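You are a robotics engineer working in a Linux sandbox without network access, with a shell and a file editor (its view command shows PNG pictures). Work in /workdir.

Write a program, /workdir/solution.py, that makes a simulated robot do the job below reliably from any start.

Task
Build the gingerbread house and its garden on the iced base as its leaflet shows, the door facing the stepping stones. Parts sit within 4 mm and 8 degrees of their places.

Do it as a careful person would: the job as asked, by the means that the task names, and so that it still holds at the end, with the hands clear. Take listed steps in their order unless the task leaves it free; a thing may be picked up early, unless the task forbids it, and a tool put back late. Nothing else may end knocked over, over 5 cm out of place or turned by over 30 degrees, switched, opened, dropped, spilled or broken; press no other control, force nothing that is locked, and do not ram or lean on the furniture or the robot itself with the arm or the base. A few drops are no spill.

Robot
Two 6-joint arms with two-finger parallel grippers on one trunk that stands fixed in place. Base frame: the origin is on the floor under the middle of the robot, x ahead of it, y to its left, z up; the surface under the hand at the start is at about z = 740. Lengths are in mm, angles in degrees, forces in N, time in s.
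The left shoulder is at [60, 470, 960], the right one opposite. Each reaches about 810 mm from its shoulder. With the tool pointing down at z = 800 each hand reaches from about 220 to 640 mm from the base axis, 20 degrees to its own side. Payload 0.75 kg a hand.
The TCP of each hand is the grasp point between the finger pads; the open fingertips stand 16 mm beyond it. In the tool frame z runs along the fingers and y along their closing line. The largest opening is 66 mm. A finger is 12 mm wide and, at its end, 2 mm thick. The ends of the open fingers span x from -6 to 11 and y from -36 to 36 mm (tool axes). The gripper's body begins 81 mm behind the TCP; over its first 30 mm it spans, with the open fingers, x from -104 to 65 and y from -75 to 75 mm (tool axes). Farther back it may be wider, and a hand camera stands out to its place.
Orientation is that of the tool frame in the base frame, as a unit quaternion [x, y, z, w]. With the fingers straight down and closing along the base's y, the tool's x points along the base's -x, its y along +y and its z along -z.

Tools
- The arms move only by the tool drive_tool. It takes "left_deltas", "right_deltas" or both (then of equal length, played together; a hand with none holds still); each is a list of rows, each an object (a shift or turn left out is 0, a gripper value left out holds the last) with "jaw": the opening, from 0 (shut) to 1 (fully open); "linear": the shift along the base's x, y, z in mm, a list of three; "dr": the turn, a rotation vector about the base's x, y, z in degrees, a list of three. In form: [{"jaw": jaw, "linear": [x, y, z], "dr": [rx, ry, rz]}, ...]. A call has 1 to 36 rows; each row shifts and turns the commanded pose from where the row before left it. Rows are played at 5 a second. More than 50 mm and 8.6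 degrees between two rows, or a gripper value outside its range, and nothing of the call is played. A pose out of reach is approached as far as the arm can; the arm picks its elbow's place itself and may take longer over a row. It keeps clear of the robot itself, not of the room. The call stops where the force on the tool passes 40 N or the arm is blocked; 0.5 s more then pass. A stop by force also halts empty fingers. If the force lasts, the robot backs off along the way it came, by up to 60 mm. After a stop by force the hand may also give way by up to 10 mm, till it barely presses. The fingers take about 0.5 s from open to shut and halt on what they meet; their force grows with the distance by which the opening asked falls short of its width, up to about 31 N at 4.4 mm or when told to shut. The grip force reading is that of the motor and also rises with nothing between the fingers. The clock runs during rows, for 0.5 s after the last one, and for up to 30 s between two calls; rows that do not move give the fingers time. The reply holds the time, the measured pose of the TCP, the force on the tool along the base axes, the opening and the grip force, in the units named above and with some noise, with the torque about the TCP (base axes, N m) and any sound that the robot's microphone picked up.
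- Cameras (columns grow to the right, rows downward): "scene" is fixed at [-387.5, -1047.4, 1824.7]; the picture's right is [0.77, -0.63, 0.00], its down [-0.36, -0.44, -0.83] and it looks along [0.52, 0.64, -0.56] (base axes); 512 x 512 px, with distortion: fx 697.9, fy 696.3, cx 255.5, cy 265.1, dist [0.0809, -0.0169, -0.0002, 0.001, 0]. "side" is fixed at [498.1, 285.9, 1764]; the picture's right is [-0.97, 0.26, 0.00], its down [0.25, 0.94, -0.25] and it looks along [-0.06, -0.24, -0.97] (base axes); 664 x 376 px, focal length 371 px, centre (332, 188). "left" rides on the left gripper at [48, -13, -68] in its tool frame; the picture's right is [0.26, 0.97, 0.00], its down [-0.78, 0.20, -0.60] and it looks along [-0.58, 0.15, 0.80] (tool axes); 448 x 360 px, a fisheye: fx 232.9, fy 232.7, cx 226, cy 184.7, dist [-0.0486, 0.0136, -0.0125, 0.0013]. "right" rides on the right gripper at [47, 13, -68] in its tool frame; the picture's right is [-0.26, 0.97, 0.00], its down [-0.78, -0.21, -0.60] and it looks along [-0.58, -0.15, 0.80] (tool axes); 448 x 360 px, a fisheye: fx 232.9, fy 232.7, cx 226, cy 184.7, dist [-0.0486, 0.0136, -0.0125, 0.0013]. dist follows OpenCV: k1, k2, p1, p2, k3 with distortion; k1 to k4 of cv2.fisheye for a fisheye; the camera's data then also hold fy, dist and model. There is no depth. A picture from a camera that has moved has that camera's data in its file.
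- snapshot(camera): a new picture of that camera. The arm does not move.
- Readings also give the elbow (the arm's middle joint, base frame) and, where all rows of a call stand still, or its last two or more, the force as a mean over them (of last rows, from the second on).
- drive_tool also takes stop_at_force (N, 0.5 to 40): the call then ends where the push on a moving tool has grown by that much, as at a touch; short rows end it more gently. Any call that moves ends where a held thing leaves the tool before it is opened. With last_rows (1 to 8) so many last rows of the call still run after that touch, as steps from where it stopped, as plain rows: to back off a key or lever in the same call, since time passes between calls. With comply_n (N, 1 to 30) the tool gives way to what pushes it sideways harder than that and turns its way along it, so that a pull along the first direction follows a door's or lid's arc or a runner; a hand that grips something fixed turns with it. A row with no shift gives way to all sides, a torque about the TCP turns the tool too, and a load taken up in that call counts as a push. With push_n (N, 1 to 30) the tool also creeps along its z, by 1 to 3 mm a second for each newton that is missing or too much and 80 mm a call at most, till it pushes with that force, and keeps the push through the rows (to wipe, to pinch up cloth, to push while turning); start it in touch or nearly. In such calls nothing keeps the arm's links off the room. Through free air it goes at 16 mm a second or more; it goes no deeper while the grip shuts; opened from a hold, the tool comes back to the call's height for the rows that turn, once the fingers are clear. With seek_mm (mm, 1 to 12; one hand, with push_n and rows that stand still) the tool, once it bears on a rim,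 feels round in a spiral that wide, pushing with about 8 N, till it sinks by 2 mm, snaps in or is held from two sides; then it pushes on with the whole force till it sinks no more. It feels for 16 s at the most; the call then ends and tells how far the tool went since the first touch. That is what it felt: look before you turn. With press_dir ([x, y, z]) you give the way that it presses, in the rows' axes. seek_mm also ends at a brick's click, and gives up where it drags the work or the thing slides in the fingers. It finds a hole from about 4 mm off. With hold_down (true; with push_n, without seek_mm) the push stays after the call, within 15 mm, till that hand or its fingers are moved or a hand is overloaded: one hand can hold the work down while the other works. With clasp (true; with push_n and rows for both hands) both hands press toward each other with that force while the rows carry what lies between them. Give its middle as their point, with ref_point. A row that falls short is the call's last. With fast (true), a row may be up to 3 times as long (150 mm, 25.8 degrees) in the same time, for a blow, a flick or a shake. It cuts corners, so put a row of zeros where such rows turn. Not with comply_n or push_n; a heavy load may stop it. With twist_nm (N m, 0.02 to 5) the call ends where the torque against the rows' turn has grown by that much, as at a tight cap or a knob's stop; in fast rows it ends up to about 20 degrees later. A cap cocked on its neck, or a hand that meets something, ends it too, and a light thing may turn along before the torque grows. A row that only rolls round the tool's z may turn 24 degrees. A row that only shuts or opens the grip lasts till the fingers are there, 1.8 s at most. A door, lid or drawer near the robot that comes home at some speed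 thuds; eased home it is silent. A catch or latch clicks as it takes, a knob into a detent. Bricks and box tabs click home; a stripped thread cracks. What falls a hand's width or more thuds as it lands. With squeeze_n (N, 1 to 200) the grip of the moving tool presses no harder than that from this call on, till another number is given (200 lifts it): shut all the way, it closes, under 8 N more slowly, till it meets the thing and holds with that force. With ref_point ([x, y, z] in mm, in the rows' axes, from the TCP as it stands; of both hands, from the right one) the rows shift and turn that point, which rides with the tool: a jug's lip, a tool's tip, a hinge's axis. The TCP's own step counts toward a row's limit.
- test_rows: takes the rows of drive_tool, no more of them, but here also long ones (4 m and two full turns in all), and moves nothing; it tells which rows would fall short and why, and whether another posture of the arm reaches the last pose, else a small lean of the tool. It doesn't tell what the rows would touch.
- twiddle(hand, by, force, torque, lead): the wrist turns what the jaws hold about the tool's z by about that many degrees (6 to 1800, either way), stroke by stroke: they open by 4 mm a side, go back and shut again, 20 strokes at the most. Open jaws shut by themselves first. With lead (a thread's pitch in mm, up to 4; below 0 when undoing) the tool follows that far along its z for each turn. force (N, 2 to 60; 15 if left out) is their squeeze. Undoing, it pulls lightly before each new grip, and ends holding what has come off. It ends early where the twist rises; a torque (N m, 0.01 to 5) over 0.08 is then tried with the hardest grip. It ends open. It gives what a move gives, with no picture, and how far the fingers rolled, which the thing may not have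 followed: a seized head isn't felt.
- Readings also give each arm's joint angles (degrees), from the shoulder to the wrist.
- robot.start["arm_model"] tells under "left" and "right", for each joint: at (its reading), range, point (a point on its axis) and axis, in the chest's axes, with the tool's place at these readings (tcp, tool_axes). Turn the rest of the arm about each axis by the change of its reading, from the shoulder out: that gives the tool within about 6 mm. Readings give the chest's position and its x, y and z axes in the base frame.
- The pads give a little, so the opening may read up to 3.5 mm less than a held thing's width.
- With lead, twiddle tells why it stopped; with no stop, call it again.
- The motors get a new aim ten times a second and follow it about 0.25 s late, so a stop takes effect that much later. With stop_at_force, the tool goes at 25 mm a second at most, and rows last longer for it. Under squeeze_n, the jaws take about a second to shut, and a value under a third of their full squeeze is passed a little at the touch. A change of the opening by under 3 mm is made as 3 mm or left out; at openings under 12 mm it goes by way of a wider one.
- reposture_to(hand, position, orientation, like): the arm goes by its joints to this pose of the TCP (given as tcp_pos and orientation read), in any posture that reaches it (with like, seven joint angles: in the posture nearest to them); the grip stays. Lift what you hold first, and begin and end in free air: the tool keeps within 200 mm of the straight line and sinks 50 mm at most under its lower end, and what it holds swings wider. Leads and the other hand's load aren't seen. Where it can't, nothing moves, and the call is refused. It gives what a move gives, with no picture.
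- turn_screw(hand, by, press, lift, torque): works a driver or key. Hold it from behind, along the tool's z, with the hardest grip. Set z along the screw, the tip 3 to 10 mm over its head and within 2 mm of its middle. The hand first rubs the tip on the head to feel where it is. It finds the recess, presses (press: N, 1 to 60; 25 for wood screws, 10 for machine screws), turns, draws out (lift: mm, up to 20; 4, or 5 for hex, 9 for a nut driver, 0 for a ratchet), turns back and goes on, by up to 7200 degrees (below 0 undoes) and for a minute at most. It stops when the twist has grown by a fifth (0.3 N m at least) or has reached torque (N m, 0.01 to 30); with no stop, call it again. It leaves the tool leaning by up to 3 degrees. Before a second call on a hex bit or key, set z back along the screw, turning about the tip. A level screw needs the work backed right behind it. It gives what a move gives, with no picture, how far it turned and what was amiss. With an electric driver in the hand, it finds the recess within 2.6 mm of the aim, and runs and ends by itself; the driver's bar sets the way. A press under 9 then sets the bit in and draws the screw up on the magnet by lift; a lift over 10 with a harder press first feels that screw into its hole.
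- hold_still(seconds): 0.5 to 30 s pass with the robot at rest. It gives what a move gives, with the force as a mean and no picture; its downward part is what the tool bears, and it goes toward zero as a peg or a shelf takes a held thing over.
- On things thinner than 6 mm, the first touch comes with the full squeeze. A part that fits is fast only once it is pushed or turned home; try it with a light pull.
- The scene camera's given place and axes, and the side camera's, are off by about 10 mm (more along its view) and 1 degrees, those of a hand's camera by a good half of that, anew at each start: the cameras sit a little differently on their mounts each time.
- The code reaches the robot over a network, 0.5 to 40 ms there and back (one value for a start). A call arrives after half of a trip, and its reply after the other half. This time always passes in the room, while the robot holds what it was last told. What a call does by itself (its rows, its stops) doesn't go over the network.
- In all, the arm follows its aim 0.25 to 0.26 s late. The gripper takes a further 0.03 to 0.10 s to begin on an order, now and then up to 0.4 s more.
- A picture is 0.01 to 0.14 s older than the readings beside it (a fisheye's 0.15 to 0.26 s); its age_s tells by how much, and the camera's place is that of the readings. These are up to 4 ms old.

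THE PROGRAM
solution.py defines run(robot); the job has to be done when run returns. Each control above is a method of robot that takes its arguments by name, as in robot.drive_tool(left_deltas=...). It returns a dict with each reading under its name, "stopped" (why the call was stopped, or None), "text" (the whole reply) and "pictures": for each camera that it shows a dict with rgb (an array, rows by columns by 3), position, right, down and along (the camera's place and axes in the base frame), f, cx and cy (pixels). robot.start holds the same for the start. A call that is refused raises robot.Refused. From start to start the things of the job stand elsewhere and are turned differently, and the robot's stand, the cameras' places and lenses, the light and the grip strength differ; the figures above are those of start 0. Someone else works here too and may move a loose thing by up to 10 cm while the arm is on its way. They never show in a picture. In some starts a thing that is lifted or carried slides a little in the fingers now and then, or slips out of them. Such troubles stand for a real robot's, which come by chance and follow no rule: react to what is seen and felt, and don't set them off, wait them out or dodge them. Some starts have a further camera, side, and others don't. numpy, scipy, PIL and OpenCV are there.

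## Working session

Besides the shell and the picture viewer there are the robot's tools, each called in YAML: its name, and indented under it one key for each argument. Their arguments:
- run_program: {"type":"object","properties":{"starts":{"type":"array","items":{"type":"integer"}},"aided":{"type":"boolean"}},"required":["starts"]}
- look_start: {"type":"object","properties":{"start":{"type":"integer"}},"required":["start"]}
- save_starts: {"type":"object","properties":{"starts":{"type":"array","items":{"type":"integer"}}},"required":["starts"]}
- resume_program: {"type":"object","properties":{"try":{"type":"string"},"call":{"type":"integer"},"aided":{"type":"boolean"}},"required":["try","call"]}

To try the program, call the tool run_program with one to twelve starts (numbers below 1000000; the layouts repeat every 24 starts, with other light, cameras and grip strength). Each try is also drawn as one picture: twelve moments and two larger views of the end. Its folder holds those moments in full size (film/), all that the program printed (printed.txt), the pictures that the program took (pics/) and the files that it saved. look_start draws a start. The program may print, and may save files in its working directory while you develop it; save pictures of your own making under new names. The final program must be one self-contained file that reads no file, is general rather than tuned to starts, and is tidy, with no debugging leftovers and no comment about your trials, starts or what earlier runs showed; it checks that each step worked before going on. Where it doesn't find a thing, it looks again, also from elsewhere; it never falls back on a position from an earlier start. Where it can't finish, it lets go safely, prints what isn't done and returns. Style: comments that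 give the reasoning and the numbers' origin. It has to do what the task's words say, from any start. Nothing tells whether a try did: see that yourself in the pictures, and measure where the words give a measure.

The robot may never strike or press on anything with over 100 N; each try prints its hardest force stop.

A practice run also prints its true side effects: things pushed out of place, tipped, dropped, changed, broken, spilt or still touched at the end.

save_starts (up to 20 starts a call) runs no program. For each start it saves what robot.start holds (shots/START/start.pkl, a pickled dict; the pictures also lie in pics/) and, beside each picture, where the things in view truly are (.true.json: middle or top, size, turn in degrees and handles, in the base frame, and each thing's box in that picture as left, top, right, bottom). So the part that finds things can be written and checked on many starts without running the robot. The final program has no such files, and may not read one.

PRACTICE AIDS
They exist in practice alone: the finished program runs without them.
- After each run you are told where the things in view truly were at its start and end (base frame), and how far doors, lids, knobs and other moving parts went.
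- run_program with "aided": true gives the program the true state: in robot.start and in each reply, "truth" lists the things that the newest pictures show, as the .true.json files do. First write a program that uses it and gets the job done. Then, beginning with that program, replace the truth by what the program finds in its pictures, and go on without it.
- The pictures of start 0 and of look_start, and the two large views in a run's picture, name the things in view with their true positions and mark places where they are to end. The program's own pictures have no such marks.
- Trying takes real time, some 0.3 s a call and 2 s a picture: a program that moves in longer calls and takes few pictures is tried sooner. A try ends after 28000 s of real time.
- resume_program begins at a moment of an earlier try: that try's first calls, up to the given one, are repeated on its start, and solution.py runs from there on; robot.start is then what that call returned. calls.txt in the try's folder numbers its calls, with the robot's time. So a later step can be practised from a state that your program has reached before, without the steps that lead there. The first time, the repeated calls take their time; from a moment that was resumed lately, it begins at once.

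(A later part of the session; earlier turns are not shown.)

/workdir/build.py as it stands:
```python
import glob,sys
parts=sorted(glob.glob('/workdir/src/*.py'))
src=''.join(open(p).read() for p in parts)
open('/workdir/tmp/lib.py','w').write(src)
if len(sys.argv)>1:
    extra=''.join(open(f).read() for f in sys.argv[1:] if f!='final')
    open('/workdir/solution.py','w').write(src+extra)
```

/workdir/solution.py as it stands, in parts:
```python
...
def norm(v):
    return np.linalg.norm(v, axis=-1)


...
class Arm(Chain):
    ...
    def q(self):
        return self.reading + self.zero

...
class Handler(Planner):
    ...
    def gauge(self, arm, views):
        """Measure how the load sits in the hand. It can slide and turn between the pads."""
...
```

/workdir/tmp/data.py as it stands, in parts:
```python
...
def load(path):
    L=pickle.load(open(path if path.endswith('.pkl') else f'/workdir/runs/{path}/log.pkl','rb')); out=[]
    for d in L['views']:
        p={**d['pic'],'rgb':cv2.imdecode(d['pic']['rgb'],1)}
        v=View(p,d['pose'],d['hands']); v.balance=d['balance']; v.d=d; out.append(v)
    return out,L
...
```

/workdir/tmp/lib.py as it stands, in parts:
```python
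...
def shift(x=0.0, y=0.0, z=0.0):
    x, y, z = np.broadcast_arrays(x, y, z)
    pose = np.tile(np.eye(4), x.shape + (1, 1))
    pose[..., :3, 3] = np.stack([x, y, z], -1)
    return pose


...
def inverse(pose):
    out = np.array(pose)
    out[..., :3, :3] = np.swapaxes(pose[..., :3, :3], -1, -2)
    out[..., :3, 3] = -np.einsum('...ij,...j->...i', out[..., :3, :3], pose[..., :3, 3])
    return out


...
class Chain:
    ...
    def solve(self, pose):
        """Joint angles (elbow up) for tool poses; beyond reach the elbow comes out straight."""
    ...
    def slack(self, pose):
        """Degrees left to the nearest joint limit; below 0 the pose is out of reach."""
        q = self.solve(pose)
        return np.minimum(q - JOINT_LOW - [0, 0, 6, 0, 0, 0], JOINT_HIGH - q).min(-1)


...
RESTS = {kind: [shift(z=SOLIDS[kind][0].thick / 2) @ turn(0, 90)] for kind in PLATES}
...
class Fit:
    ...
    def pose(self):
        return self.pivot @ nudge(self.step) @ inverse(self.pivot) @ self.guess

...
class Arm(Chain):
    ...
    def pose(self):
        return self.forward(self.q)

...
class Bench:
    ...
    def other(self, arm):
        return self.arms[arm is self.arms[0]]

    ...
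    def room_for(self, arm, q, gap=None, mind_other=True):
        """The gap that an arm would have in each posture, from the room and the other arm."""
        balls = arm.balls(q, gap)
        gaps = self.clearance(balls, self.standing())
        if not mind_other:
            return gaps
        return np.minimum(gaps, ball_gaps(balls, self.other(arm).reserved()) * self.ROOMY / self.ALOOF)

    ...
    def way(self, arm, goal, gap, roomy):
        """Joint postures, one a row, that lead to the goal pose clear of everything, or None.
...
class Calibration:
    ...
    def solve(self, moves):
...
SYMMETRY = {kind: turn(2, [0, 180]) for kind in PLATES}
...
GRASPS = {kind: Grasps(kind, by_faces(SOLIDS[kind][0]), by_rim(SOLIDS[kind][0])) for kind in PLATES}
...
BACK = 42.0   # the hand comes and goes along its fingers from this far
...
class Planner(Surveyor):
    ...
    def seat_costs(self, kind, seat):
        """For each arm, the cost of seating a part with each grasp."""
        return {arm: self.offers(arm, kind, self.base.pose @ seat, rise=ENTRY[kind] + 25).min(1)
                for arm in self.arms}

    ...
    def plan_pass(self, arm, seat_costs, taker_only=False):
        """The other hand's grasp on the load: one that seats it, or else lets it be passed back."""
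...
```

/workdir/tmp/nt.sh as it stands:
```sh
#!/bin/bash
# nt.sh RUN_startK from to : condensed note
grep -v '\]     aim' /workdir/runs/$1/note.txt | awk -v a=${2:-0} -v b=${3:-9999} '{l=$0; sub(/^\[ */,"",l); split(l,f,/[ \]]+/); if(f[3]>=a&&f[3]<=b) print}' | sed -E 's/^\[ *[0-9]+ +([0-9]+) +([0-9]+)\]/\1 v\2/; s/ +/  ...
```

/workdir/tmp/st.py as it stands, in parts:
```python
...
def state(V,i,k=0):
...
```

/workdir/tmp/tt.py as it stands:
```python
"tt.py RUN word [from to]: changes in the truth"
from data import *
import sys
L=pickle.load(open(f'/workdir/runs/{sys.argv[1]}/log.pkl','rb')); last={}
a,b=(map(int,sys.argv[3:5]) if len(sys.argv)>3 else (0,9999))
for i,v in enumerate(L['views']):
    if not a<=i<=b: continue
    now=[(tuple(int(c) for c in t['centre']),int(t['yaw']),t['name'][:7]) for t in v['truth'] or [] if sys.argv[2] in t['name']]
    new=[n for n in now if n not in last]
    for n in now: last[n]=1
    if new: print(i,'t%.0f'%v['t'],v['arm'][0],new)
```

```bash
cd /workdir; for k in 108 105; do echo == $k; grep -h "GRIP\|Error\|Trouble\|STOP" runs/031_start$k/note.txt | cut -c1-170 | sed -E 's/^\[.*\] GRIP//; s/left/L/g; s/right/R/g' | tr '\n' ';' | sed 's/; took/\n took/g'; echo; done
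```

```text
== 108
 shut L 3.8:34 R 66.0:0; shut L 3.8:33 R 66.0:0
 took footed tree L 3.7:33; relaxed L 3.7:33; relaxed L 3.7:33;[ 265  282  37] STOP stopped in row 1 (L hand): the held thing L the tool; the commanded pose is now the measured one;    MODE[0]=mode; b.hand_over(arm,costs); arm=b.other(arm); say('GRIP passed',mode,kind,rd(arm));    f(s,0,200); say('GRIP shut',rd(s),rd(o)); s.play([s.order]*4); say('GRIP shut',rd(s),rd(o));    raise Trouble(f'the {self.name} arm did not get there: {reply["stopped"] or "it lags"}');<run_path>.Trouble: the R arm did not get there: stopped in row 1 (L hand): the held thing L the tool; the commanded pose is now the measured one; shut L 5.0:33 R 2.0:33; shut L 5.0:33 R 2.0:33
 took fence L 5.0:33; relaxed L 5.5:14; relaxed L 5.5:14; shut R 4.9:33 L 5.3:13; shut R 4.8:33 L 5.2:13; passed 1 fence R 4.8:33; relaxed R 5.3:12; relaxed R 5.3:11; shut L 4.9:34 R 5.3:12; shut L 4.9:33 R 5.3:12; passed 1 fence L 4.8:33; shut R 4.3:33 L 4.4:33; shut R 4.0:33 L 4.1:33; passed 0 fence R 4.0:33; shut L 3.8:33 R 4.0:33; shut L 3.8:33 R 4.0:33; passed 0 fence L 3.8:33; shut L 4.6:34 R 22.0:0; shut L 4.4:33 R 22.0:0
 took pointed tree L 4.4:33; relaxed L 5.0:9; relaxed L 5.0:9; shut R 3.8:33 L 4.6:7; shut R 3.8:33 L 4.6:7; passed 1 pointed tree R 3.8:33; relaxed R 3.8:33; relaxed R 3.8:33;[ 570  576  58] STOP stopped in row 1 (R hand): the held thing L the tool; the commanded pose is now the measured one;    MODE[0]=mode; b.hand_over(arm,costs); arm=b.other(arm); say('GRIP passed',mode,kind,rd(arm));    f(s,0,200); say('GRIP shut',rd(s),rd(o)); s.play([s.order]*4); say('GRIP shut',rd(s),rd(o));    raise Trouble(f'the {self.name} arm did not get there: {reply["stopped"] or "it lags"}');<run_path>.Trouble: the L arm did not get there: stopped in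 row 1 (R hand): the held thing L the tool; the commanded pose is now the measured one; shut L 4.2:32 R 29.8:0; shut L 4.0:33 R 29.8:0
 took wall L 3.8:33; relaxed L 5.0:4; relaxed L 5.0:4; shut R 3.7:33 L 4.9:3; shut R 3.7:33 L 4.8:3; passed 1 wall R 3.7:33; relaxed R 4.9:3; relaxed R 4.9:3; shut L 3.7:33 R 4.7:2; shut L 3.7:33 R 4.7:3; passed 1 wall L 3.7:33; shut R 2.6:33 L 2.5:33; shut R 2.2:33 L 2.0:33;    MODE[0]=mode; b.hand_over(arm,costs); arm=b.other(arm); say('GRIP passed',mode,kind,rd(arm));    raise Trouble(f'the {thing.kind} was missed');<run_path>.Trouble: the wall was missed;
== 105
 shut L 4.3:34 R 66.0:0; shut L 4.0:33 R 66.0:0
 took footed tree L 4.0:33; relaxed L 4.7:6; relaxed L 4.7:6; shut R 3.7:33 L 4.3:7; shut R 3.7:33 L 4.3:4; passed 1 footed tree R 3.7:32; relaxed R 3.7:33; relaxed R 3.7:33;[ 339  349  41] STOP stopped in row 1 (R hand): the held thing L the tool; the commanded pose is now the measured one;    MODE[0]=mode; b.hand_over(arm,costs); arm=b.other(arm); say('GRIP passed',mode,kind,rd(arm));    f(s,0,200); say('GRIP shut',rd(s),rd(o)); s.play([s.order]*4); say('GRIP shut',rd(s),rd(o));    raise Trouble(f'the {self.name} arm did not get there: {reply["stopped"] or "it lags"}');<run_path>.Trouble: the L arm did not get there: stopped in row 1 (R hand): the held thing L the tool; the commanded pose is now the measured one; shut L 5.0:32 R 30.4:0; shut L 5.0:33 R 30.4:0
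 took fence L 5.0:33; relaxed L 5.6:12; relaxed L 5.6:11; shut R 5.0:33 L 5.6:11; shut R 5.0:34 L 5.6:12; passed 1 fence R 5.0:33; relaxed R 5.6:12; relaxed R 5.6:12; shut L 5.0:33 R 5.6:12; shut L 5.0:33 R 5.6:12; passed 1 fence L 5.0:33;    MODE[0]=mode; b.hand_over(arm,costs); arm=b.other(arm); say('GRIP passed',mode,kind,rd(arm));    raise Trouble(f'no free way for the {arm.name} arm');<run_path>.Trouble: no free way for the R arm; shut L 4.7:34 R 66.0:0; shut L 4.7:33 R 66.0:0
 took pointed tree L 4.7:33; relaxed L 5.0:9; relaxed L 5.0:9; shut R 4.0:33 L 4.7:7; shut R 4.0:33 L 4.7:7; passed 1 pointed tree R 4.0:33; relaxed R 4.0:33; relaxed R 4.0:33;[ 568  576  58] STOP stopped in row 1 (R hand): the held thing L the tool; the commanded pose is now the measured one;    MODE[0]=mode; b.hand_over(arm,costs); arm=b.other(arm); say('GRIP passed',mode,kind,rd(arm));    f(s,0,200); say('GRIP shut',rd(s),rd(o)); s.play([s.order]*4); say('GRIP shut',rd(s),rd(o));    raise Trouble(f'the {self.name} arm did not get there: {reply["stopped"] or "it lags"}');<run_path>.Trouble: the L arm did not get there: stopped in row 1 (R hand): the held thing L the tool; the commanded pose is now the measured one; shut L 4.7:33 R 29.4:0; shut L 4.3:33 R 29.4:0
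 took wall L 4.3:33; relaxed L 4.3:31; relaxed L 4.3:30; shut R 3.1:33 L 3.1:27; shut R 2.5:33 L 2.5:25; passed 1 wall R 2.5:32; relaxed R 5.0:0; relaxed R 5.0:0; shut L 2.5:33 R 5.0:1; shut L 2.5:33 R 5.0:1; passed 1 wall L 2.5:33; shut R 2.2:33 L 2.2:33; shut R 1.9:33 L 1.9:33;    MODE[0]=mode; b.hand_over(arm,costs); arm=b.other(arm); say('GRIP passed',mode,kind,rd(arm));    raise Trouble(f'the {thing.kind} was missed');<run_path>.Trouble: the wall was missed;
```

```bash
cd /workdir; W=200 tmp/nt.sh 028_start101 165 200; W=200 tmp/nt.sh 031_start105 48 54 | grep -v GRIP | head -20
```

```text
1065 v165 gauge v2 try1 m0.67 n89 [-0.2 0.3 -0.2 1.7 0.5 -0.7] AT [0.6 0.3 0.6 0.1 0.3 -0.4]
1072 v167 verify SEATED footed tree [349 14 782]m0.77 n148 [0.6 0.9 0.6 0.3 0.2 0.3]
1078 v168 inspect pointed tree [406 322 784]m0.80 n62 [-1 0.7 0.1 -0.2 1.2 0.4]
1086 v169 pregrasp m0.77 n56 [-5.8 -2 0.2 8.4 0.1 -1.9]
1099 v169 closed 4.5/6 force 29.7 [-0.3 0.5 1.1 0 -0 -0.1]
1102 v170 gauge v1 try1 m0.75 n39 [-7.7 -0 6.6 0.6 10.2 -0.8] 
1102 v170 pick True pointed tree [407 329 799] left tilt 20 gap 4.3 slack 33
1109 v171 gauge v1 try1 m0.72 n50 [-10.2 1.6 -2.6 0.5 -2.8 -0.4] 
1125 v173 gauge v2 try1 m0.64 n120 [13 -0.4 0.5 0.6 -7.8 0.1] 
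1129 v173 hand_over TROUBLE no free way for the right arm [('hand_over', 2138), ('travel', 1182)]
1174 v182 follow base [371 103 749]m0.97 n686 [0.3 0.6 0.1 -0 0 -0.1]
1174 v182 follow rack [489 367 748]m0.96 n643 [0 -0.7 -0.7 0 0 -0.2]
1174 v182 follow block [451 -176 750]m0.03 n1316 [-1.6 1.1 0 -0 -0 -0.3]
1192 v185 verify SEATED footed tree [349 15 782]m0.87 n166 [0.4 0.5 1 0 0.1 -0.6]
1192 v185 verify SEATED footed tree [424 11 782]m0.85 n178 [-0.1 -0.2 0.5 0.1 -0 0.1]
1192 v185 verify SEATED candy stick [401 137 858]m0.70 n327 [-0.9 -0.7 -0.4 -0 0.2 0.2]
1192 v185 verify SEATED roof [403 175 834]m0.66 n182 [-0.8 -1.6 -0 0.2 0.2 -0.2]
1214 v188 verify UNSEATED roof [397 97 834]m0.87 n459 [-3 -2.1 0 -0.3 -0.1 -0.1]
1214 v188 verify SEATED door gable [361 139 803]m0.61 n225 [1.3 -0.1 0.3 0.6 -0.1 -0.7]
1214 v188 verify SEATED window gable [441 135 803]m0.64 n57 [1.2 0 0.1 -0.9 -0.1 -0.3]
1214 v188 verify SEATED wall [403 179 779]m0.49 n46 [-0.2 -0.2 -0 2.5 -0.1 0.1]
1214 v188 verify SEATED wall [399 95 779]m0.54 n63 [0.7 0.2 -0 -0 -0.1 -0.1]
1214 v188 review done
1214 v188 take_stock missing []
1214 v188 step TROUBLE no free spot for the pointed tree [('step', 2519), ('build_in', 2480), ('plan_put_down', 1958)]
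1266 v198 follow base [372 103 749]m0.97 n487 [-0.4 0.4 0.6 -0 0 -0.2]
1266 v198 follow rack [489 367 748]m0.98 n980 [0.1 -0.4 -1.4 0 0 -0.2]
1266 v198 follow block [451 -176 750]m0.02 n1484 [2.6 -0.1 -0 0 -0 2.1]
438 v48 gauge v2 try0 m0.64 n122 [3.9 0.3 -2.1 -0.3 -2.4 0.3] 
445 v48 pregrasp m0.65 n122 [3.9 0.3 -2.1 -0.5 -2.5 0.1]
457 v48 closed 5.0/6 force 32.9 [-0.3 0.8 0.6 -0.1 0.1 -0]
462 v48 hand_over [277 33 890]
482 v50 gauge v2 try0 m0.61 n80 [-1.5 0.1 3.8 0.2 -1.8 2.4] 
487 v50 hand_over TROUBLE no free way for the right arm [('hand_over', 2145), ('travel', 1189)]
487 v50 Traceback (most recent call last):
498 v52 inspect pointed tree [350 169 782]m0.72 n128 [-1.3 -0.4 1.9 -9.5 1.1 -0.3]
503 v53 pregrasp m0.79 n50 [-0.8 -1.6 0 -1 -0.3 0.1]
512 v53 closed 4.7/6 force 32.7 [-0.2 -0.4 0.4 0.1 -0.2 -0.1]
516 v54 gauge v1 try1 m0.65 n52 [-2 1.2 3.9 0.3 3.2 -1.8] 
516 v54 pick True pointed tree [353 166 802] left tilt 10 gap 4.7 slack 36
```

```bash
cd /workdir; python3 build.py; cd tmp; cat > t1.py <<'EOF'
from st import *
for run,i,k in (('028_start101',172,101),('031_start105',49,105)):
    V,L=load(run); b=state(V,i,k)
    giver=[a for a in b.arms if a.load][0]; taker=b.other(giver); thing=giver.load
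    nxt=V[i+1].d['things']
    for kind,p,s,h in nxt:
        if h: print('next pose',p[:3,3])
    todo=[(kk,s) for kk,s in b.todo() if kk==thing.kind]
    sc=b.seat_costs(*todo[0]) if k==101 else dict.fromkeys(b.arms,GRASPS[thing.kind].costs)
    grasp,width=b.plan_pass(giver,sc,True)
    goal=thing.pose@grasp@shift(z=-BACK-15); q=taker.solve(goal)
    print(run,giver.name,thing.centre,'room',b.room_for(taker,q,width+16),b.room_for(taker,q,width+16,False),'start',b.room_for(taker,taker.q,66),'slack',taker.slack(goal),q,taker.q)
    print(b.way(taker,goal,width+16,22) is not None, b.way(taker,goal,width+16,11) is not None)
    if k==101:
        print('hold',giver.hold.round(2))
        for rest in RESTS[thing.kind]:
            for s in SYMMETRY[thing.kind]: print('tool z',(rest@s@inverse(giver.hold))[2,2])
EOF
python3 t1.py
```

```text
next pose [310.13 292.33 971.13]
028_start101 left [ 377.33 -104.82  893.57] room 6.357610407226668 23.800025939941406 start 30.0 slack 22.253222396563018 [  20.72   45.44  120.76  117.35   97.75 -110.  ] [52.72 12.24 91.71 -6.44 63.45 10.18]
True True
hold [[ -0.89   0.01  -0.46 -20.37]
 [  0.     1.     0.01   1.46]
 [  0.46   0.01  -0.89  34.99]
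 [  0.     0.     0.     1.  ]]
tool z 0.008752769916083921
tool z -0.008752769916083971
031_start105 right [269.45 -93.31 867.44] room 22.084133994150253 30.0 start 30.0 slack 33.71402772044457 [67.83 27.25 82.49  5.75 40.71 19.57] [ 69.99  20.76 114.58 -43.75  52.72  59.16]
True True
```

```bash
cd /workdir; sed -n 2145p runs/031_start105/solution.py; sed -n 2138p runs/028_start101/solution.py; cd tmp; cat > t1.py <<'EOF'
from st import *
for run,i,k in (('028_start101',172,101),('031_start105',49,105)):
    V,L=load(run); b=state(V,i,k)
    if k==105:
        t=[a for a in b.arms if a.load][0]; o=b.other(t); print('held by',t.name,[norm(a.pose[:3,3]-t.load.centre) for a in b.arms],[V[j].d['arm'] for j in (47,48,49,50)])
    giver=[a for a in b.arms if a.load][0]; taker=b.other(giver); thing=giver.load
    b.gauge(giver,[V[i-1],V[i]])
    todo=[(kk,s) for kk,s in b.todo() if kk==thing.kind]
    sc=b.seat_costs(*todo[0]) if k==101 else dict.fromkeys(b.arms,GRASPS[thing.kind].costs)
    grasp,width=b.plan_pass(giver,sc,True)
    goal=thing.pose@grasp@shift(z=-BACK-15); q=taker.solve(goal)
    print(run,giver.name,thing.centre,'room',b.room_for(taker,q,width+16),b.room_for(taker,q,width+16,False),'start',b.room_for(taker,taker.q,66),'slack',taker.slack(goal),q,taker.q)
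    print(b.way(taker,goal,width+16,22) is not None, b.way(taker,goal,width+16,11) is not None)
EOF
python3 t1.py
```

```text
        self.travel(taker, thing.pose @ grasp @ shift(z=-BACK - 15), width + 16, shoo=False)
        self.travel(taker, thing.pose @ grasp @ shift(z=-BACK - 15), width + 16, shoo=False)
028_start101 left [366.42 -94.75 889.57] room -2.412403106689453 -2.412403106689453 start 30.0 slack 13.613375795958504 [  29.75   49.6   125.23  136.1   106.39 -116.06] [52.72 12.24 91.71 -6.44 63.45 10.18]
False False
held by right [np.float64(250.0262669086707), np.float64(106.54396784461585)] ['left', 'left', 'right', 'left']
031_start105 right [270.18 -95.29 864.07] room 22.084133994148285 30.0 start 30.0 slack 30.375830127745502 [67.29 26.93 84.59  8.25 37.38 16.62] [ 69.99  20.76 114.58 -43.75  52.72  59.16]
True True
```

```bash
cd /workdir; W=210 tmp/nt.sh 028_start103 25 50; W=210 tmp/nt.sh 028_start105 526 540; W=200 tmp/nt.sh 028_start110 0 48 | head -20
```

```text
157 v26 confirm candy stick [518 -290 762] 0.59 True m0.75 n267 [-0.1 -0.3 1.3 0.4 -0 0.2] 2
165 v27 confirm lollipop [319 -270 747] 0.85 True m0.89 n75 [0.4 0.3 -2.2 0.8 -1.2 -0] 1
173 v28 confirm lollipop [586 -344 748] 0.7 True m0.88 n67 [0.4 -0.3 -0.9 0.9 -2.3 0.4] 1
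183 v30 confirm cap [471 -357 767] 0.72 True m0.78 n60 [-0.5 0.4 0.8 0.2 -0.2 0.4] 2
190 v31 confirm stem [636 -366 763] 0.72 True m0.85 n65 [0 -0.1 -0.1 0.2 -0.9 0] 1
190 v31 prepare missing [] ['base [549 -19 749]', 'leaflet [888 -50 875]', 'rack [566 288 746]', 'block [490 -289 749]', 'roof [612 -239 757]', 'roof [705 -265 758]', 'candy stick [518 -290 763]', 'lollipop [31
211 v32 drag rack [466 287 746] [-100 0 -0]
220 v34 find_holder rack [466 287 746] 8
227 v35 drag TROUBLE the base is no longer where it was [('drag', 2274)]
278 v45 follow base [536 49 749]m0.32 n1640 [-0.7 0.8 -0.4 -0 0 0.1]
278 v45 follow rack [466 287 746]m0.83 n683 [0.3 -0.6 -0.1 -0 0 -0.2]
278 v45 follow block [490 -289 749]m0.60 n1608 [0.8 -0.2 -0.3 -0 0 -0.1]
278 v45 sight_base m0.00 n0 [0 0 0]
278 v45 review done
278 v45 take_stock missing []
298 v46 STOP stopped in row 1 (left hand): the arm was blocked (hand on something outside); the commanded pose is now the measured one
299 v46 drag TROUBLE the left arm did not get there: stopped in row 1 (left hand): the arm was blocked (hand on something outside); the commanded pose is now the measured one [('drag', 2283), ('play', 977)]
3079 v526 sight_base m0.49 n100 [-0 0.1 0.3] | m0.27 n30 [-1.5 0.3 0] | m0.77 n65 [0.1 -0.1 1]
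3079 v526 gauge v2 try0 m0.69 n86 [-0.3 1 0.1 -1 1.6 -0.6] AT [-0.1 -0.1 5.3 0.3 -1.9 0.5]
3083 v528 sight_base m0.56 n95 [0.1 0.2 0.3] | m0.31 n24 [-1.4 0.3 -0.2] | m0.77 n64 [0.1 -0.1 0.9]
3083 v528 gauge v2 try0 m0.75 n72 [0.1 1 0.5 -0.6 0.4 -0.7] AT [1.1 -1 0.5 0.3 -0.6 0.5]
3089 v530 sight_base m0.68 n102 [0.1 -0 0.4] | m0.67 n38 [-1.1 0.1 0.4] | m0.79 n66 [0.2 -0 1.2]
3089 v530 verify SEATED fence [266 84 767]m0.83 n126 [0.8 -0.3 0.5 -0.8 -0.1 -0.5]
3102 v531 STOP stopped in row 1 (left hand): the force on the tool passed its limit at 40 N (the readings are from after the stop); the commanded pose is now the measured one
3102 v531 drag TROUBLE the left arm did not get there: stopped in row 1 (left hand): the force on the tool passed its limit at 40 N (the readings are from after the stop); the commanded pose is now the measured
175 v27 confirm roof [694 -270 756] 0.73 True m0.93 n238 [0.2 0.5 0.4 0.4 -0.4 -0.3] 1
184 v28 confirm roof [257 -93 757] 0.67 True m0.97 n232 [0 1.9 -0.1 -0.4 0.1 -0.5] 1
192 v29 confirm candy stick [499 -227 762] 0.71 True m0.81 n138 [-0.3 0 -1 0.9 -0 0] 1
199 v30 confirm lollipop [553 -180 747] 0.77 True m0.91 n59 [0.8 0.4 -1.2 -0.6 -0.6 0.6] 1
208 v31 confirm lollipop [378 -249 747] 0.75 True m0.92 n60 [-0.2 1 -1.5 -3.1 0.3 0] 1
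219 v33 confirm cap [462 -300 766] 0.83 True m0.71 n52 [0.1 0.5 -0.1 -0.2 0.3 0] 2
231 v35 confirm stem [394 -84 761] 0.76 True m0.75 n131 [0.9 1.5 0.4 -0.4 -0.9 0.1] 2
231 v35 prepare missing ['door gable'] ['base [543 40 749]', 'leaflet [827 84 875]', 'rack [456 317 746]', 'block [471 -230 749]', 'roof [694 -270 756]', 'roof [257 -91 757]', 'candy stick [498 -227 7
282 v45 follow base [543 40 749]m0.84 n1425 [-0.2 -0.2 0.2 0 0 -0.2]
282 v45 follow rack [456 317 746]m0.66 n643 [-0.3 0.3 0.1 0 0 -0.1]
282 v45 follow block [471 -230 749]m0.55 n1596 [-1.5 0.7 -0.3 0 0 0.1]
282 v45 sight_base m0.00 n0 [0 0 0]
282 v45 review done
 ~~~~~~^^
 ~~~~~~~~~^^
 ~^^^^^^^^^^^^
 ^^^^^^^^^^^^^^^^^^^^^^^^^^
TimeoutError: time
```

```bash
cd /workdir/tmp; cat ov.py | head -20; python3 tt.py 028_start103 base 0 60; python3 ov.py 028_start103:34,35,36,45 028_start105:529,530
```

```text
"ov.py RUN:view,view RUN:view.. : overlays of whole views"
from sv import *
ims=[]
for a in sys.argv[1:]:
    r,ids=a.split(':'); V,L=load(r)
    for i in map(int,ids.split(',')): ims.append(label(overlay(V[i],1.5 if sum(x.count(',')+1 for x in sys.argv[1:])<=4 else 1),'%s %d %s'%(r,i,V[i].d['arm'])))
sheet(ims,2 if len(ims)<=4 else 3)
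0 t14 l [((552, -20, 749), 22, 'iced ba')]
34 t227 l [((540, 48, 749), 22, 'iced ba')]
46 t313 r [((434, 8, 749), 24, 'iced ba')]
57 t381 l [((386, 2, 749), 25, 'iced ba')]
```

View /workdir/tmp/a.png

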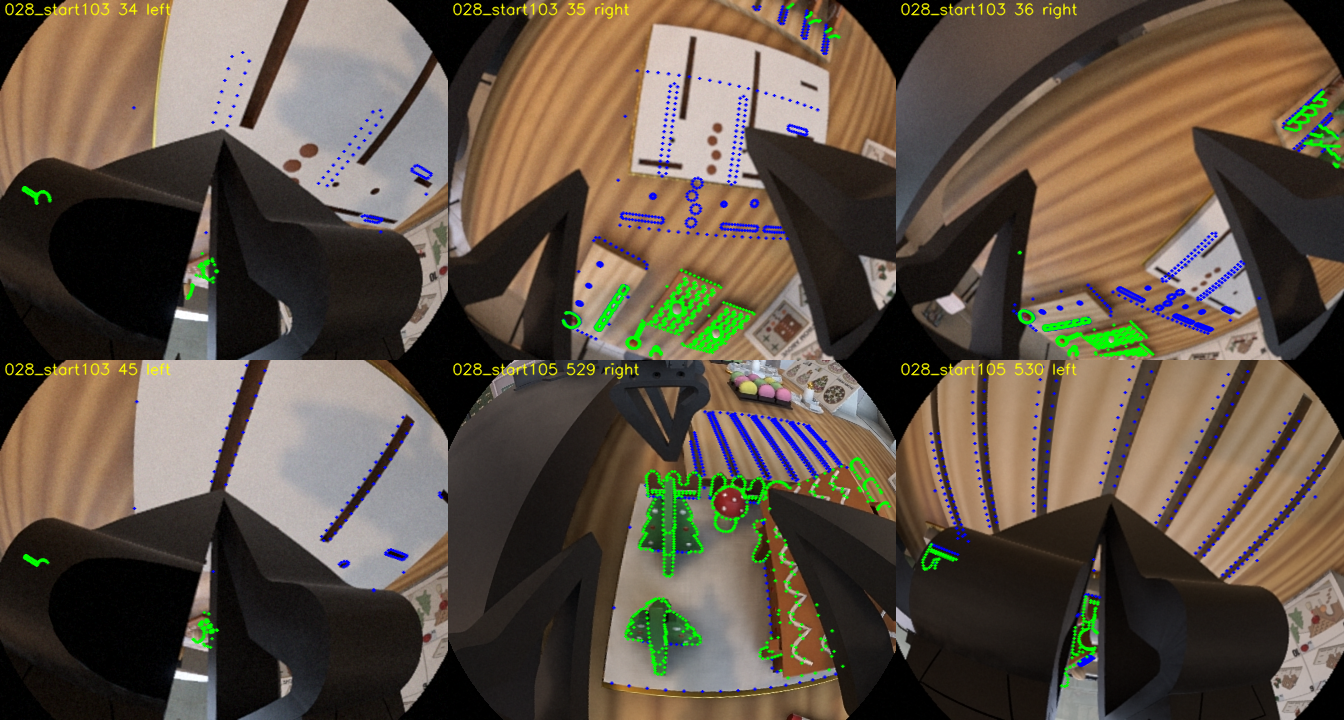

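```bash
cd /workdir; sed -n 2283p runs/028_start103/solution.py; grep -n "STOP" -A1 runs/028_start105/note.txt | tail -1 | rev | cut -c1-80 | rev; awk '$0 ~ /28[5-9]\.|29[0-9]\./' runs/028_start103/calls.txt | head -14 | cut -c1-330; echo; grep -n "309[0-9]\.\|310[0-3]\." runs/028_start105/calls.txt | cut -c1-330 | tail; cd tmp; python3 tt.py 028_start105 rack 500 540 | tail -3
```

```text
                arm.play([arm.order_for(arm.solve(raised(moved(goal, lead), -12)))], lag=90)
203 286.4 s drive_tool
204 287.1 s drive_tool
205 287.1 s snapshot
206 289.5 s drive_tool
207 292.0 s drive_tool
208 292.7 s drive_tool
209 293.4 s drive_tool
210 294.2 s drive_tool
211 294.9 s drive_tool
212 295.6 s drive_tool
213 296.3 s drive_tool
214 297.1 s drive_tool
215 298.2 s drive_tool
216 298.9 s reposture_to

2256:2256 3091.0 s reposture_to
2257:2257 3095.2 s drive_tool
2258:2258 3095.9 s drive_tool
2259:2259 3095.9 s snapshot
2260:2260 3098.3 s drive_tool
2261:2261 3100.7 s drive_tool
2262:2262 3101.8 s drive_tool
2263:2263 3102.5 s reposture_to
2264:2264 3103.5 s reposture_tobash: rev: command not found
bash: rev: command not found
```

```bash
cd /workdir/tmp; cat > t1.py <<'EOF'
from st import *
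for run,i,k,step in (('028_start103',45,103,None),('028_start105',530,105,None)):
    V,L=load(run); b=state(V,i,k); arm=b.arms[0]
    print(run,arm.pose.round(2),arm.q.round(),b.rack.centre,b.rack_place.centre,b.base.centre)
    for m in L['moves'][-3:] if k==105 else []: print(m[0],m[1].round(1),m[2].round(1),m[3].round(1))
    print([(t['name'],np.round(t['centre'])) for t in V[min(i+1,len(V)-1)].d['truth'] if 'base' in t['name'] or 'rack' in t['name']])
EOF
python3 t1.py; grep "STOP" ../runs/028_start105/note.txt | cut -c1-100;  grep "drag TROUBLE" ../runs/028_start105/note.txt | cut -c180-300; grep -n "lag=90" ../runs/028_start105/solution.py; grep -c "STOP" ../runs/028_start1*/note.txt; grep -h "drag [rb]" ../runs/028_start1*/note.txt | wc -l
```

```text
028_start103 [[ -0.37   0.92   0.1  456.79]
 [  0.89   0.38  -0.24  37.02]
 [ -0.26   0.    -0.97 814.85]
 [  0.     0.     0.     1.  ]] [ 46.  47.  64.   7.  55. -25.] [466.33 286.71 745.82] [565.9  288.37 745.77] [536.16  48.84 748.92]
[('iced base', array([434.,   8., 749.]))]
028_start105 [[ -0.04   1.     0.01 414.89]
 [  0.97   0.04  -0.26 228.83]
 [ -0.26  -0.    -0.97 808.89]
 [  0.     0.     0.     1.  ]] [ 28.  25. 108.  20.  41. -74.] [415.57 215.67 744.81] [534.27 216.41 745.53] [352.1   -3.27 747.76]
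left [ 45.   27.6  97.7  34.7  44.3 130.4] [ 61.2  30.4  86.3  -3.1  53.2 106.1] [ 61.2  30.3  86.5  -3.   53.5 105.9]
right [ 41.1  23.1 136.5 142.2  45.8  47.9] [ 29.5  14.  133.7  99.5  20.3  40.7] [ 29.3  14.1 133.7 100.   20.7  40.1]
right [ 29.3  14.1 133.7 100.1  20.7  40.2] [30.4 50.7 56.9 20.6 93.  76.3] [30.3 50.9 56.8 20.3 93.  76.4]
[('iced base', array([355.,  -2., 749.]))]
[3401 3102 531] STOP stopped in row 1 (left hand): the force on the tool passed its limit at 40 N (t
he commanded pose is now the measured one [('drag', 2283), ('play', 977)]
2283:                arm.play([arm.order_for(arm.solve(raised(moved(goal, lead), -12)))], lag=90)
../runs/028_start100/note.txt:0
../runs/028_start101/note.txt:0
../runs/028_start102/note.txt:1
../runs/028_start103/note.txt:1
../runs/028_start104/note.txt:0
../runs/028_start105/note.txt:1
../runs/028_start106/note.txt:1
../runs/028_start107/note.txt:0
../runs/028_start108/note.txt:0
../runs/028_start109/note.txt:1
../runs/028_start110/note.txt:0
../runs/028_start111/note.txt:0
29
```

```bash
cd /workdir; for k in 102 106 109; do grep -h -A1 "STOP" runs/028_start$k/note.txt | cut -c1-75,150-300; done; ls runs/028_start105/pics | tail -3; cd tmp; python3 ov.py 028_start105:530,531
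```

```text
[2840 2868 508] STOP stopped in row 3 (left hand): the held thing left the 
[2841 2869 508] put_down TROUBLE the left hand has lost its load [('put_dow, 940)]
[1683 1547 257] STOP stopped in row 10 (right hand): the held thing left th
[1685 1548 257] step TROUBLE the right arm did not get there: stopped in ro the measured one [('step', 2519), ('build_in', 2484), ('seat', 2244), ('lower', 2196), ('glide', 1009), ('follow', 996), ('play', 977)]
[3258 3149 556] STOP stopped in row 10 (left hand): the held thing left the
[3260 3150 556] step TROUBLE the left arm did not get there: stopped in rowhe measured one [('step', 2519), ('build_in', 2484), ('seat', 2244), ('lower', 2196), ('glide', 1009), ('follow', 996), ('play', 977)]
987_right.png
996_right.json
996_right.png
```

View /workdir/tmp/a.png

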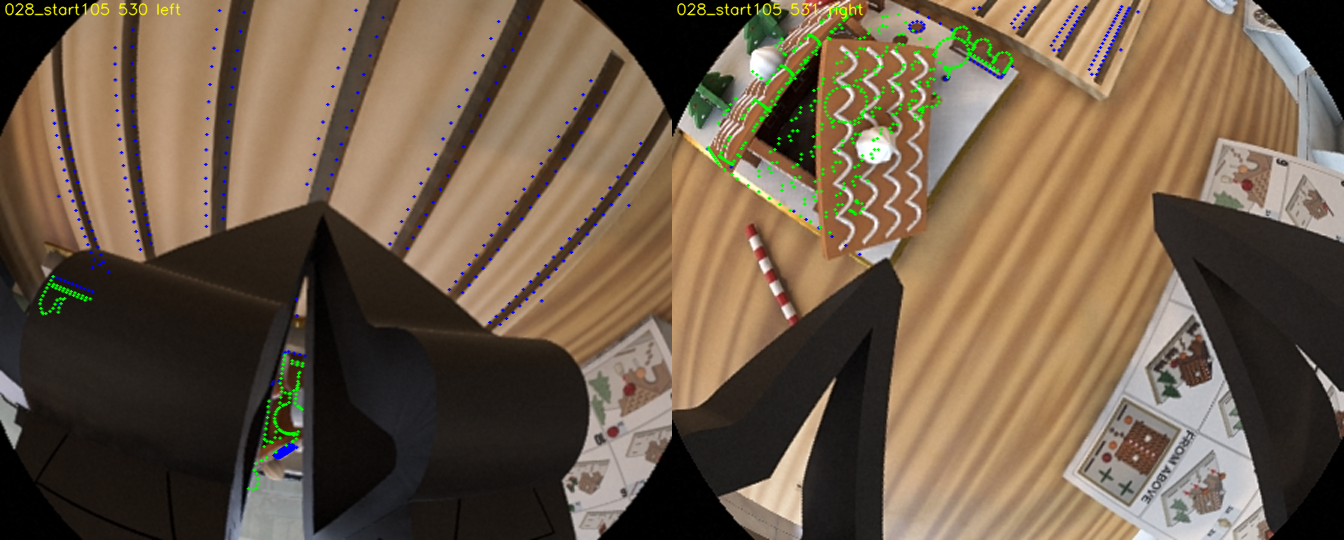

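```bash
cd /workdir/tmp; python3 tt.py 028_start105 roof 330 540 | cut -c1-200;  python3 tt.py 028_start105 candy 330 540 | cut -c1-200; W=130 ./nt.sh 028_start105 395 540 | grep -v "gauge\|sight_base\|pregrasp\|closed"
```

```text
330 t1999 l [((351, -28, 832), 176, 'roof pa'), ((512, -35, 762), 3, 'roof pa')]
367 t2210 r [((513, -34, 781), 2, 'roof pa')]
368 t2219 r [((423, -35, 895), -5, 'roof pa')]
369 t2229 r [((423, -35, 851), -5, 'roof pa')]
371 t2236 r [((426, -34, 833), -4, 'roof pa')]
373 t2243 r [((425, -34, 832), -4, 'roof pa')]
382 t2307 r [((352, -27, 832), 176, 'roof pa'), ((426, -33, 832), -4, 'roof pa')]
384 t2314 r [((353, -27, 832), 177, 'roof pa'), ((427, -32, 832), -3, 'roof pa')]
389 t2362 l [((352, -28, 832), 178, 'roof pa'), ((426, -34, 832), -2, 'roof pa')]
393 t2392 l [((351, -28, 832), 178, 'roof pa'), ((431, -32, 835), 2, 'roof pa')]
395 t2396 l [((351, -29, 832), 178, 'roof pa'), ((442, -42, 824), 31, 'roof pa')]
396 t2396 r [((442, -41, 824), 31, 'roof pa')]
428 t2673 r [((445, -39, 821), 40, 'roof pa')]
436 t2698 r [((445, -39, 821), 41, 'roof pa')]
462 t2802 r [((445, -39, 821), 42, 'roof pa')]
472 t2870 l [((445, -38, 821), 42, 'roof pa')]
476 t2883 l [((352, -28, 832), 177, 'roof pa')]
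480 t2897 l [((446, -38, 821), 42, 'roof pa')]
496 t2949 l [((446, -38, 821), 43, 'roof pa')]
498 t2953 l [((352, -29, 832), 177, 'roof pa')]
512 t3019 l [((446, -38, 820), 43, 'roof pa')]
527 t3083 r [((446, -38, 820), 44, 'roof pa')]
2420 v402 verify SEATED lollipop [443 42 774]m0.45 n72 [0 0.1 0.2 -1.5 -1.7 -0.4]
2427 v403 inspect lollipop [305 -247 744]m0.93 n62 [-1 -0.3 -0.6 0.1 0.2 0.4]
2446 v405 pick True lollipop [305 -248 766] right tilt 3 gap 20.8 slack 34
2466 v406 put_down [535 -372 752]
2476 v408 inspect lollipop [535 -348 745]m0.74 n132 [1.1 4.6 -3.3 2.6 2.6 1.8]
2499 v410 pick True lollipop [535 -348 766] right tilt 2 gap 20.8 slack 28
2516 v411 put_down [535 -372 752]
2526 v413 inspect lollipop [524 -351 745]m0.85 n140 [-15.7 2.2 -3.3 0.2 -3.8 -14.3]
2545 v415 pick True lollipop [527 -351 765] right tilt 7 gap 20.8 slack 35
2563 v416 put_down [393 -162 752]
2573 v418 inspect lollipop [413 -155 746]m0.82 n146 [4.1 -3.8 -2.3 1.8 -0.3 5.5]
2594 v420 pick True lollipop [414 -154 764] right tilt 1 gap 21.1 slack 34
2612 v421 put_down [535 -372 752]
2622 v423 inspect lollipop [543 -351 744]m0.92 n140 [11.5 1.9 -3.9 0.9 2 9.8]
2642 v425 pick True lollipop [545 -348 765] right tilt 52 gap 21.1 slack 28
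2666 v428 lower lollipop right tilt 43 slack 7
2679 v432 lower lollipop right tilt 43 slack 6
2691 v436 lower lollipop right tilt 43 slack 5
2703 v440 lower lollipop right tilt 43 slack 3
2716 v444 lower lollipop right tilt 43 slack 3
2738 v450 verify SEATED lollipop [355 49 774]m0.64 n105 [-1.5 -3.4 0.7 2.3 2.1 -0.4]
2745 v451 inspect cap [431 -361 764]m0.83 n24 [-0.6 -0.9 -0.2 0 0 -0]
2762 v453 pick True cap [431 -361 790] right tilt 1 gap 27.6 slack 39
2777 v456 lower cap right tilt 1 slack 14
2791 v460 lower cap right tilt 3 slack 14
2809 v466 verify SEATED cap [313 46 786]m0.88 n64 [0.6 0.8 0.8 -0.5 -0.2 0.5]
2814 v467 inspect fence [293 146 763]m0.77 n74 [1 1.1 0.7 -2.4 -0.4 1]
2841 v469 pick True fence [298 147 787] left tilt 7 gap 5.0 slack 39
2859 v472 lower fence left tilt 4 slack 10
2875 v476 lower fence left tilt 10 slack 19
2888 v480 lower fence left tilt 14 slack 21
2902 v484 lower fence left tilt 13 slack 21
2919 v490 lower fence left tilt 6 slack 15
2935 v494 lower fence left tilt 3 slack 9
2961 v502 verify SEATED fence [453 70 767]m0.73 n113 [-0.6 0.3 0.1 0.1 -0 0.3]
2967 v503 inspect fence [292 213 762]m0.89 n74 [1.4 0.6 -0.3 -0.1 0.1 0.8]
2986 v505 pick True fence [296 210 786] left tilt 1 gap 4.7 slack 36
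3001 v508 lower fence left tilt 1 slack 35
3026 v516 verify SEATED fence [329 80 767]m0.64 n134 [0.6 -0.4 0.1 -1 0 -0.2]
3032 v517 inspect fence [289 278 762]m0.80 n78 [0.7 0.2 0.1 -2 -0.3 0.4]
3050 v519 pick True fence [295 276 786] left tilt 0 gap 5.0 slack 30
3065 v522 lower fence left tilt 1 slack 40
3089 v530 verify SEATED fence [266 84 767]m0.83 n126 [0.8 -0.3 0.5 -0.8 -0.1 -0.5]
3102 v531 STOP stopped in row 1 (left hand): the force on the tool passed its limit at 40 N (the readings are from after the stop)
3102 v531 drag TROUBLE the left arm did not get there: stopped in row 1 (left hand): the force on the tool passed its limit at 40 
```

```bash
cd /workdir/tmp; W=150 ./nt.sh 028_start105 374 402 | grep -v "sight_base"; python3 ov.py 028_start105:386,387,389,390,393,394
```

```text
2244 v375 verify SEATED roof [425 -37 833]m0.81 n458 [0.2 -0.5 -0.4 0.2 -0.1 0.1]
2254 v377 inspect candy stick [362 -178 742]m0.74 n279 [1.7 -0.3 -2.1 -0.2 -0.1 -0.4]
2261 v378 pregrasp m0.79 n130 [0.7 0.3 -0.5 0.4 0.2 0]
2271 v378 closed 8.1/9 force 9.4 [0.2 -0.4 0.6 -0.1 0.3 -0.2]
2274 v379 gauge v1 try0 m0.83 n83 [-0.1 -0.2 -0.9 0 -0.1 -0.1] 
2274 v379 pick True candy stick [362 -177 766] right tilt 0 gap 8.1 slack 39
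2288 v380 gauge v1 try0 m0.85 n81 [-0.3 0.1 0.2 -0 0.2 -0.1] 
2298 v382 gauge v2 try0 m0.53 n209 [0.1 -0.8 0.1 0.1 -0.2 -0.3] 
2298 v382 lower candy stick right tilt 0 slack 26
2308 v384 gauge v2 try0 m0.74 n197 [-0.4 -1.3 0.1 0.2 0.4 -0] AT [-1 -3.2 1.1 0.4 0 -0.1]
2315 v386 verify SEATED candy stick [388 -35 857]m0.70 n225 [2.1 2.3 -0.8 0.5 -0 0.5]
2336 v388 inspect lollipop [443 40 743]m0.65 n64 [-0.1 0.1 -0 -1.5 1.6 -1.5]
2348 v389 pregrasp m0.85 n28 [0.7 -3.5 0.5 -0 -0.6 -0.1]
2358 v389 closed 21.4/23 force 3.4 [0.3 0.2 -0.9 -0 0.1 -0.1]
2362 v390 gauge v1 try0 m0.53 n19 [-0.4 1.2 -1.6 -0.6 0.1 0.1] 
2362 v390 pick True lollipop [446 38 766] left tilt 4 gap 20.8 slack 13
2374 v391 gauge v1 try0 m0.44 n47 [1 -0.6 -1.3 -3.9 8.2 -2.1] 
2385 v393 gauge v2 try0 m0.26 n92 [1.4 0 -1.3 -3.9 -0.7 0.2] 
2385 v393 lower lollipop left tilt 15 slack 27
2392 v395 gauge v2 try0 m0.20 n93 [1.4 -0.2 -2.2 3.7 6.6 -0.9] AT [-1.1 -0.2 10.8 0.2 -0 0.2]
2396 v397 gauge v2 try0 m0.33 n43 [-1.3 0.2 -0.5 0.3 -2.9 0.2] AT [-0.7 -0.8 -1.8 -0 0 -0.2]
2420 v402 verify SEATED lollipop [443 42 774]m0.45 n72 [0 0.1 0.2 -1.5 -1.7 -0.4]
```

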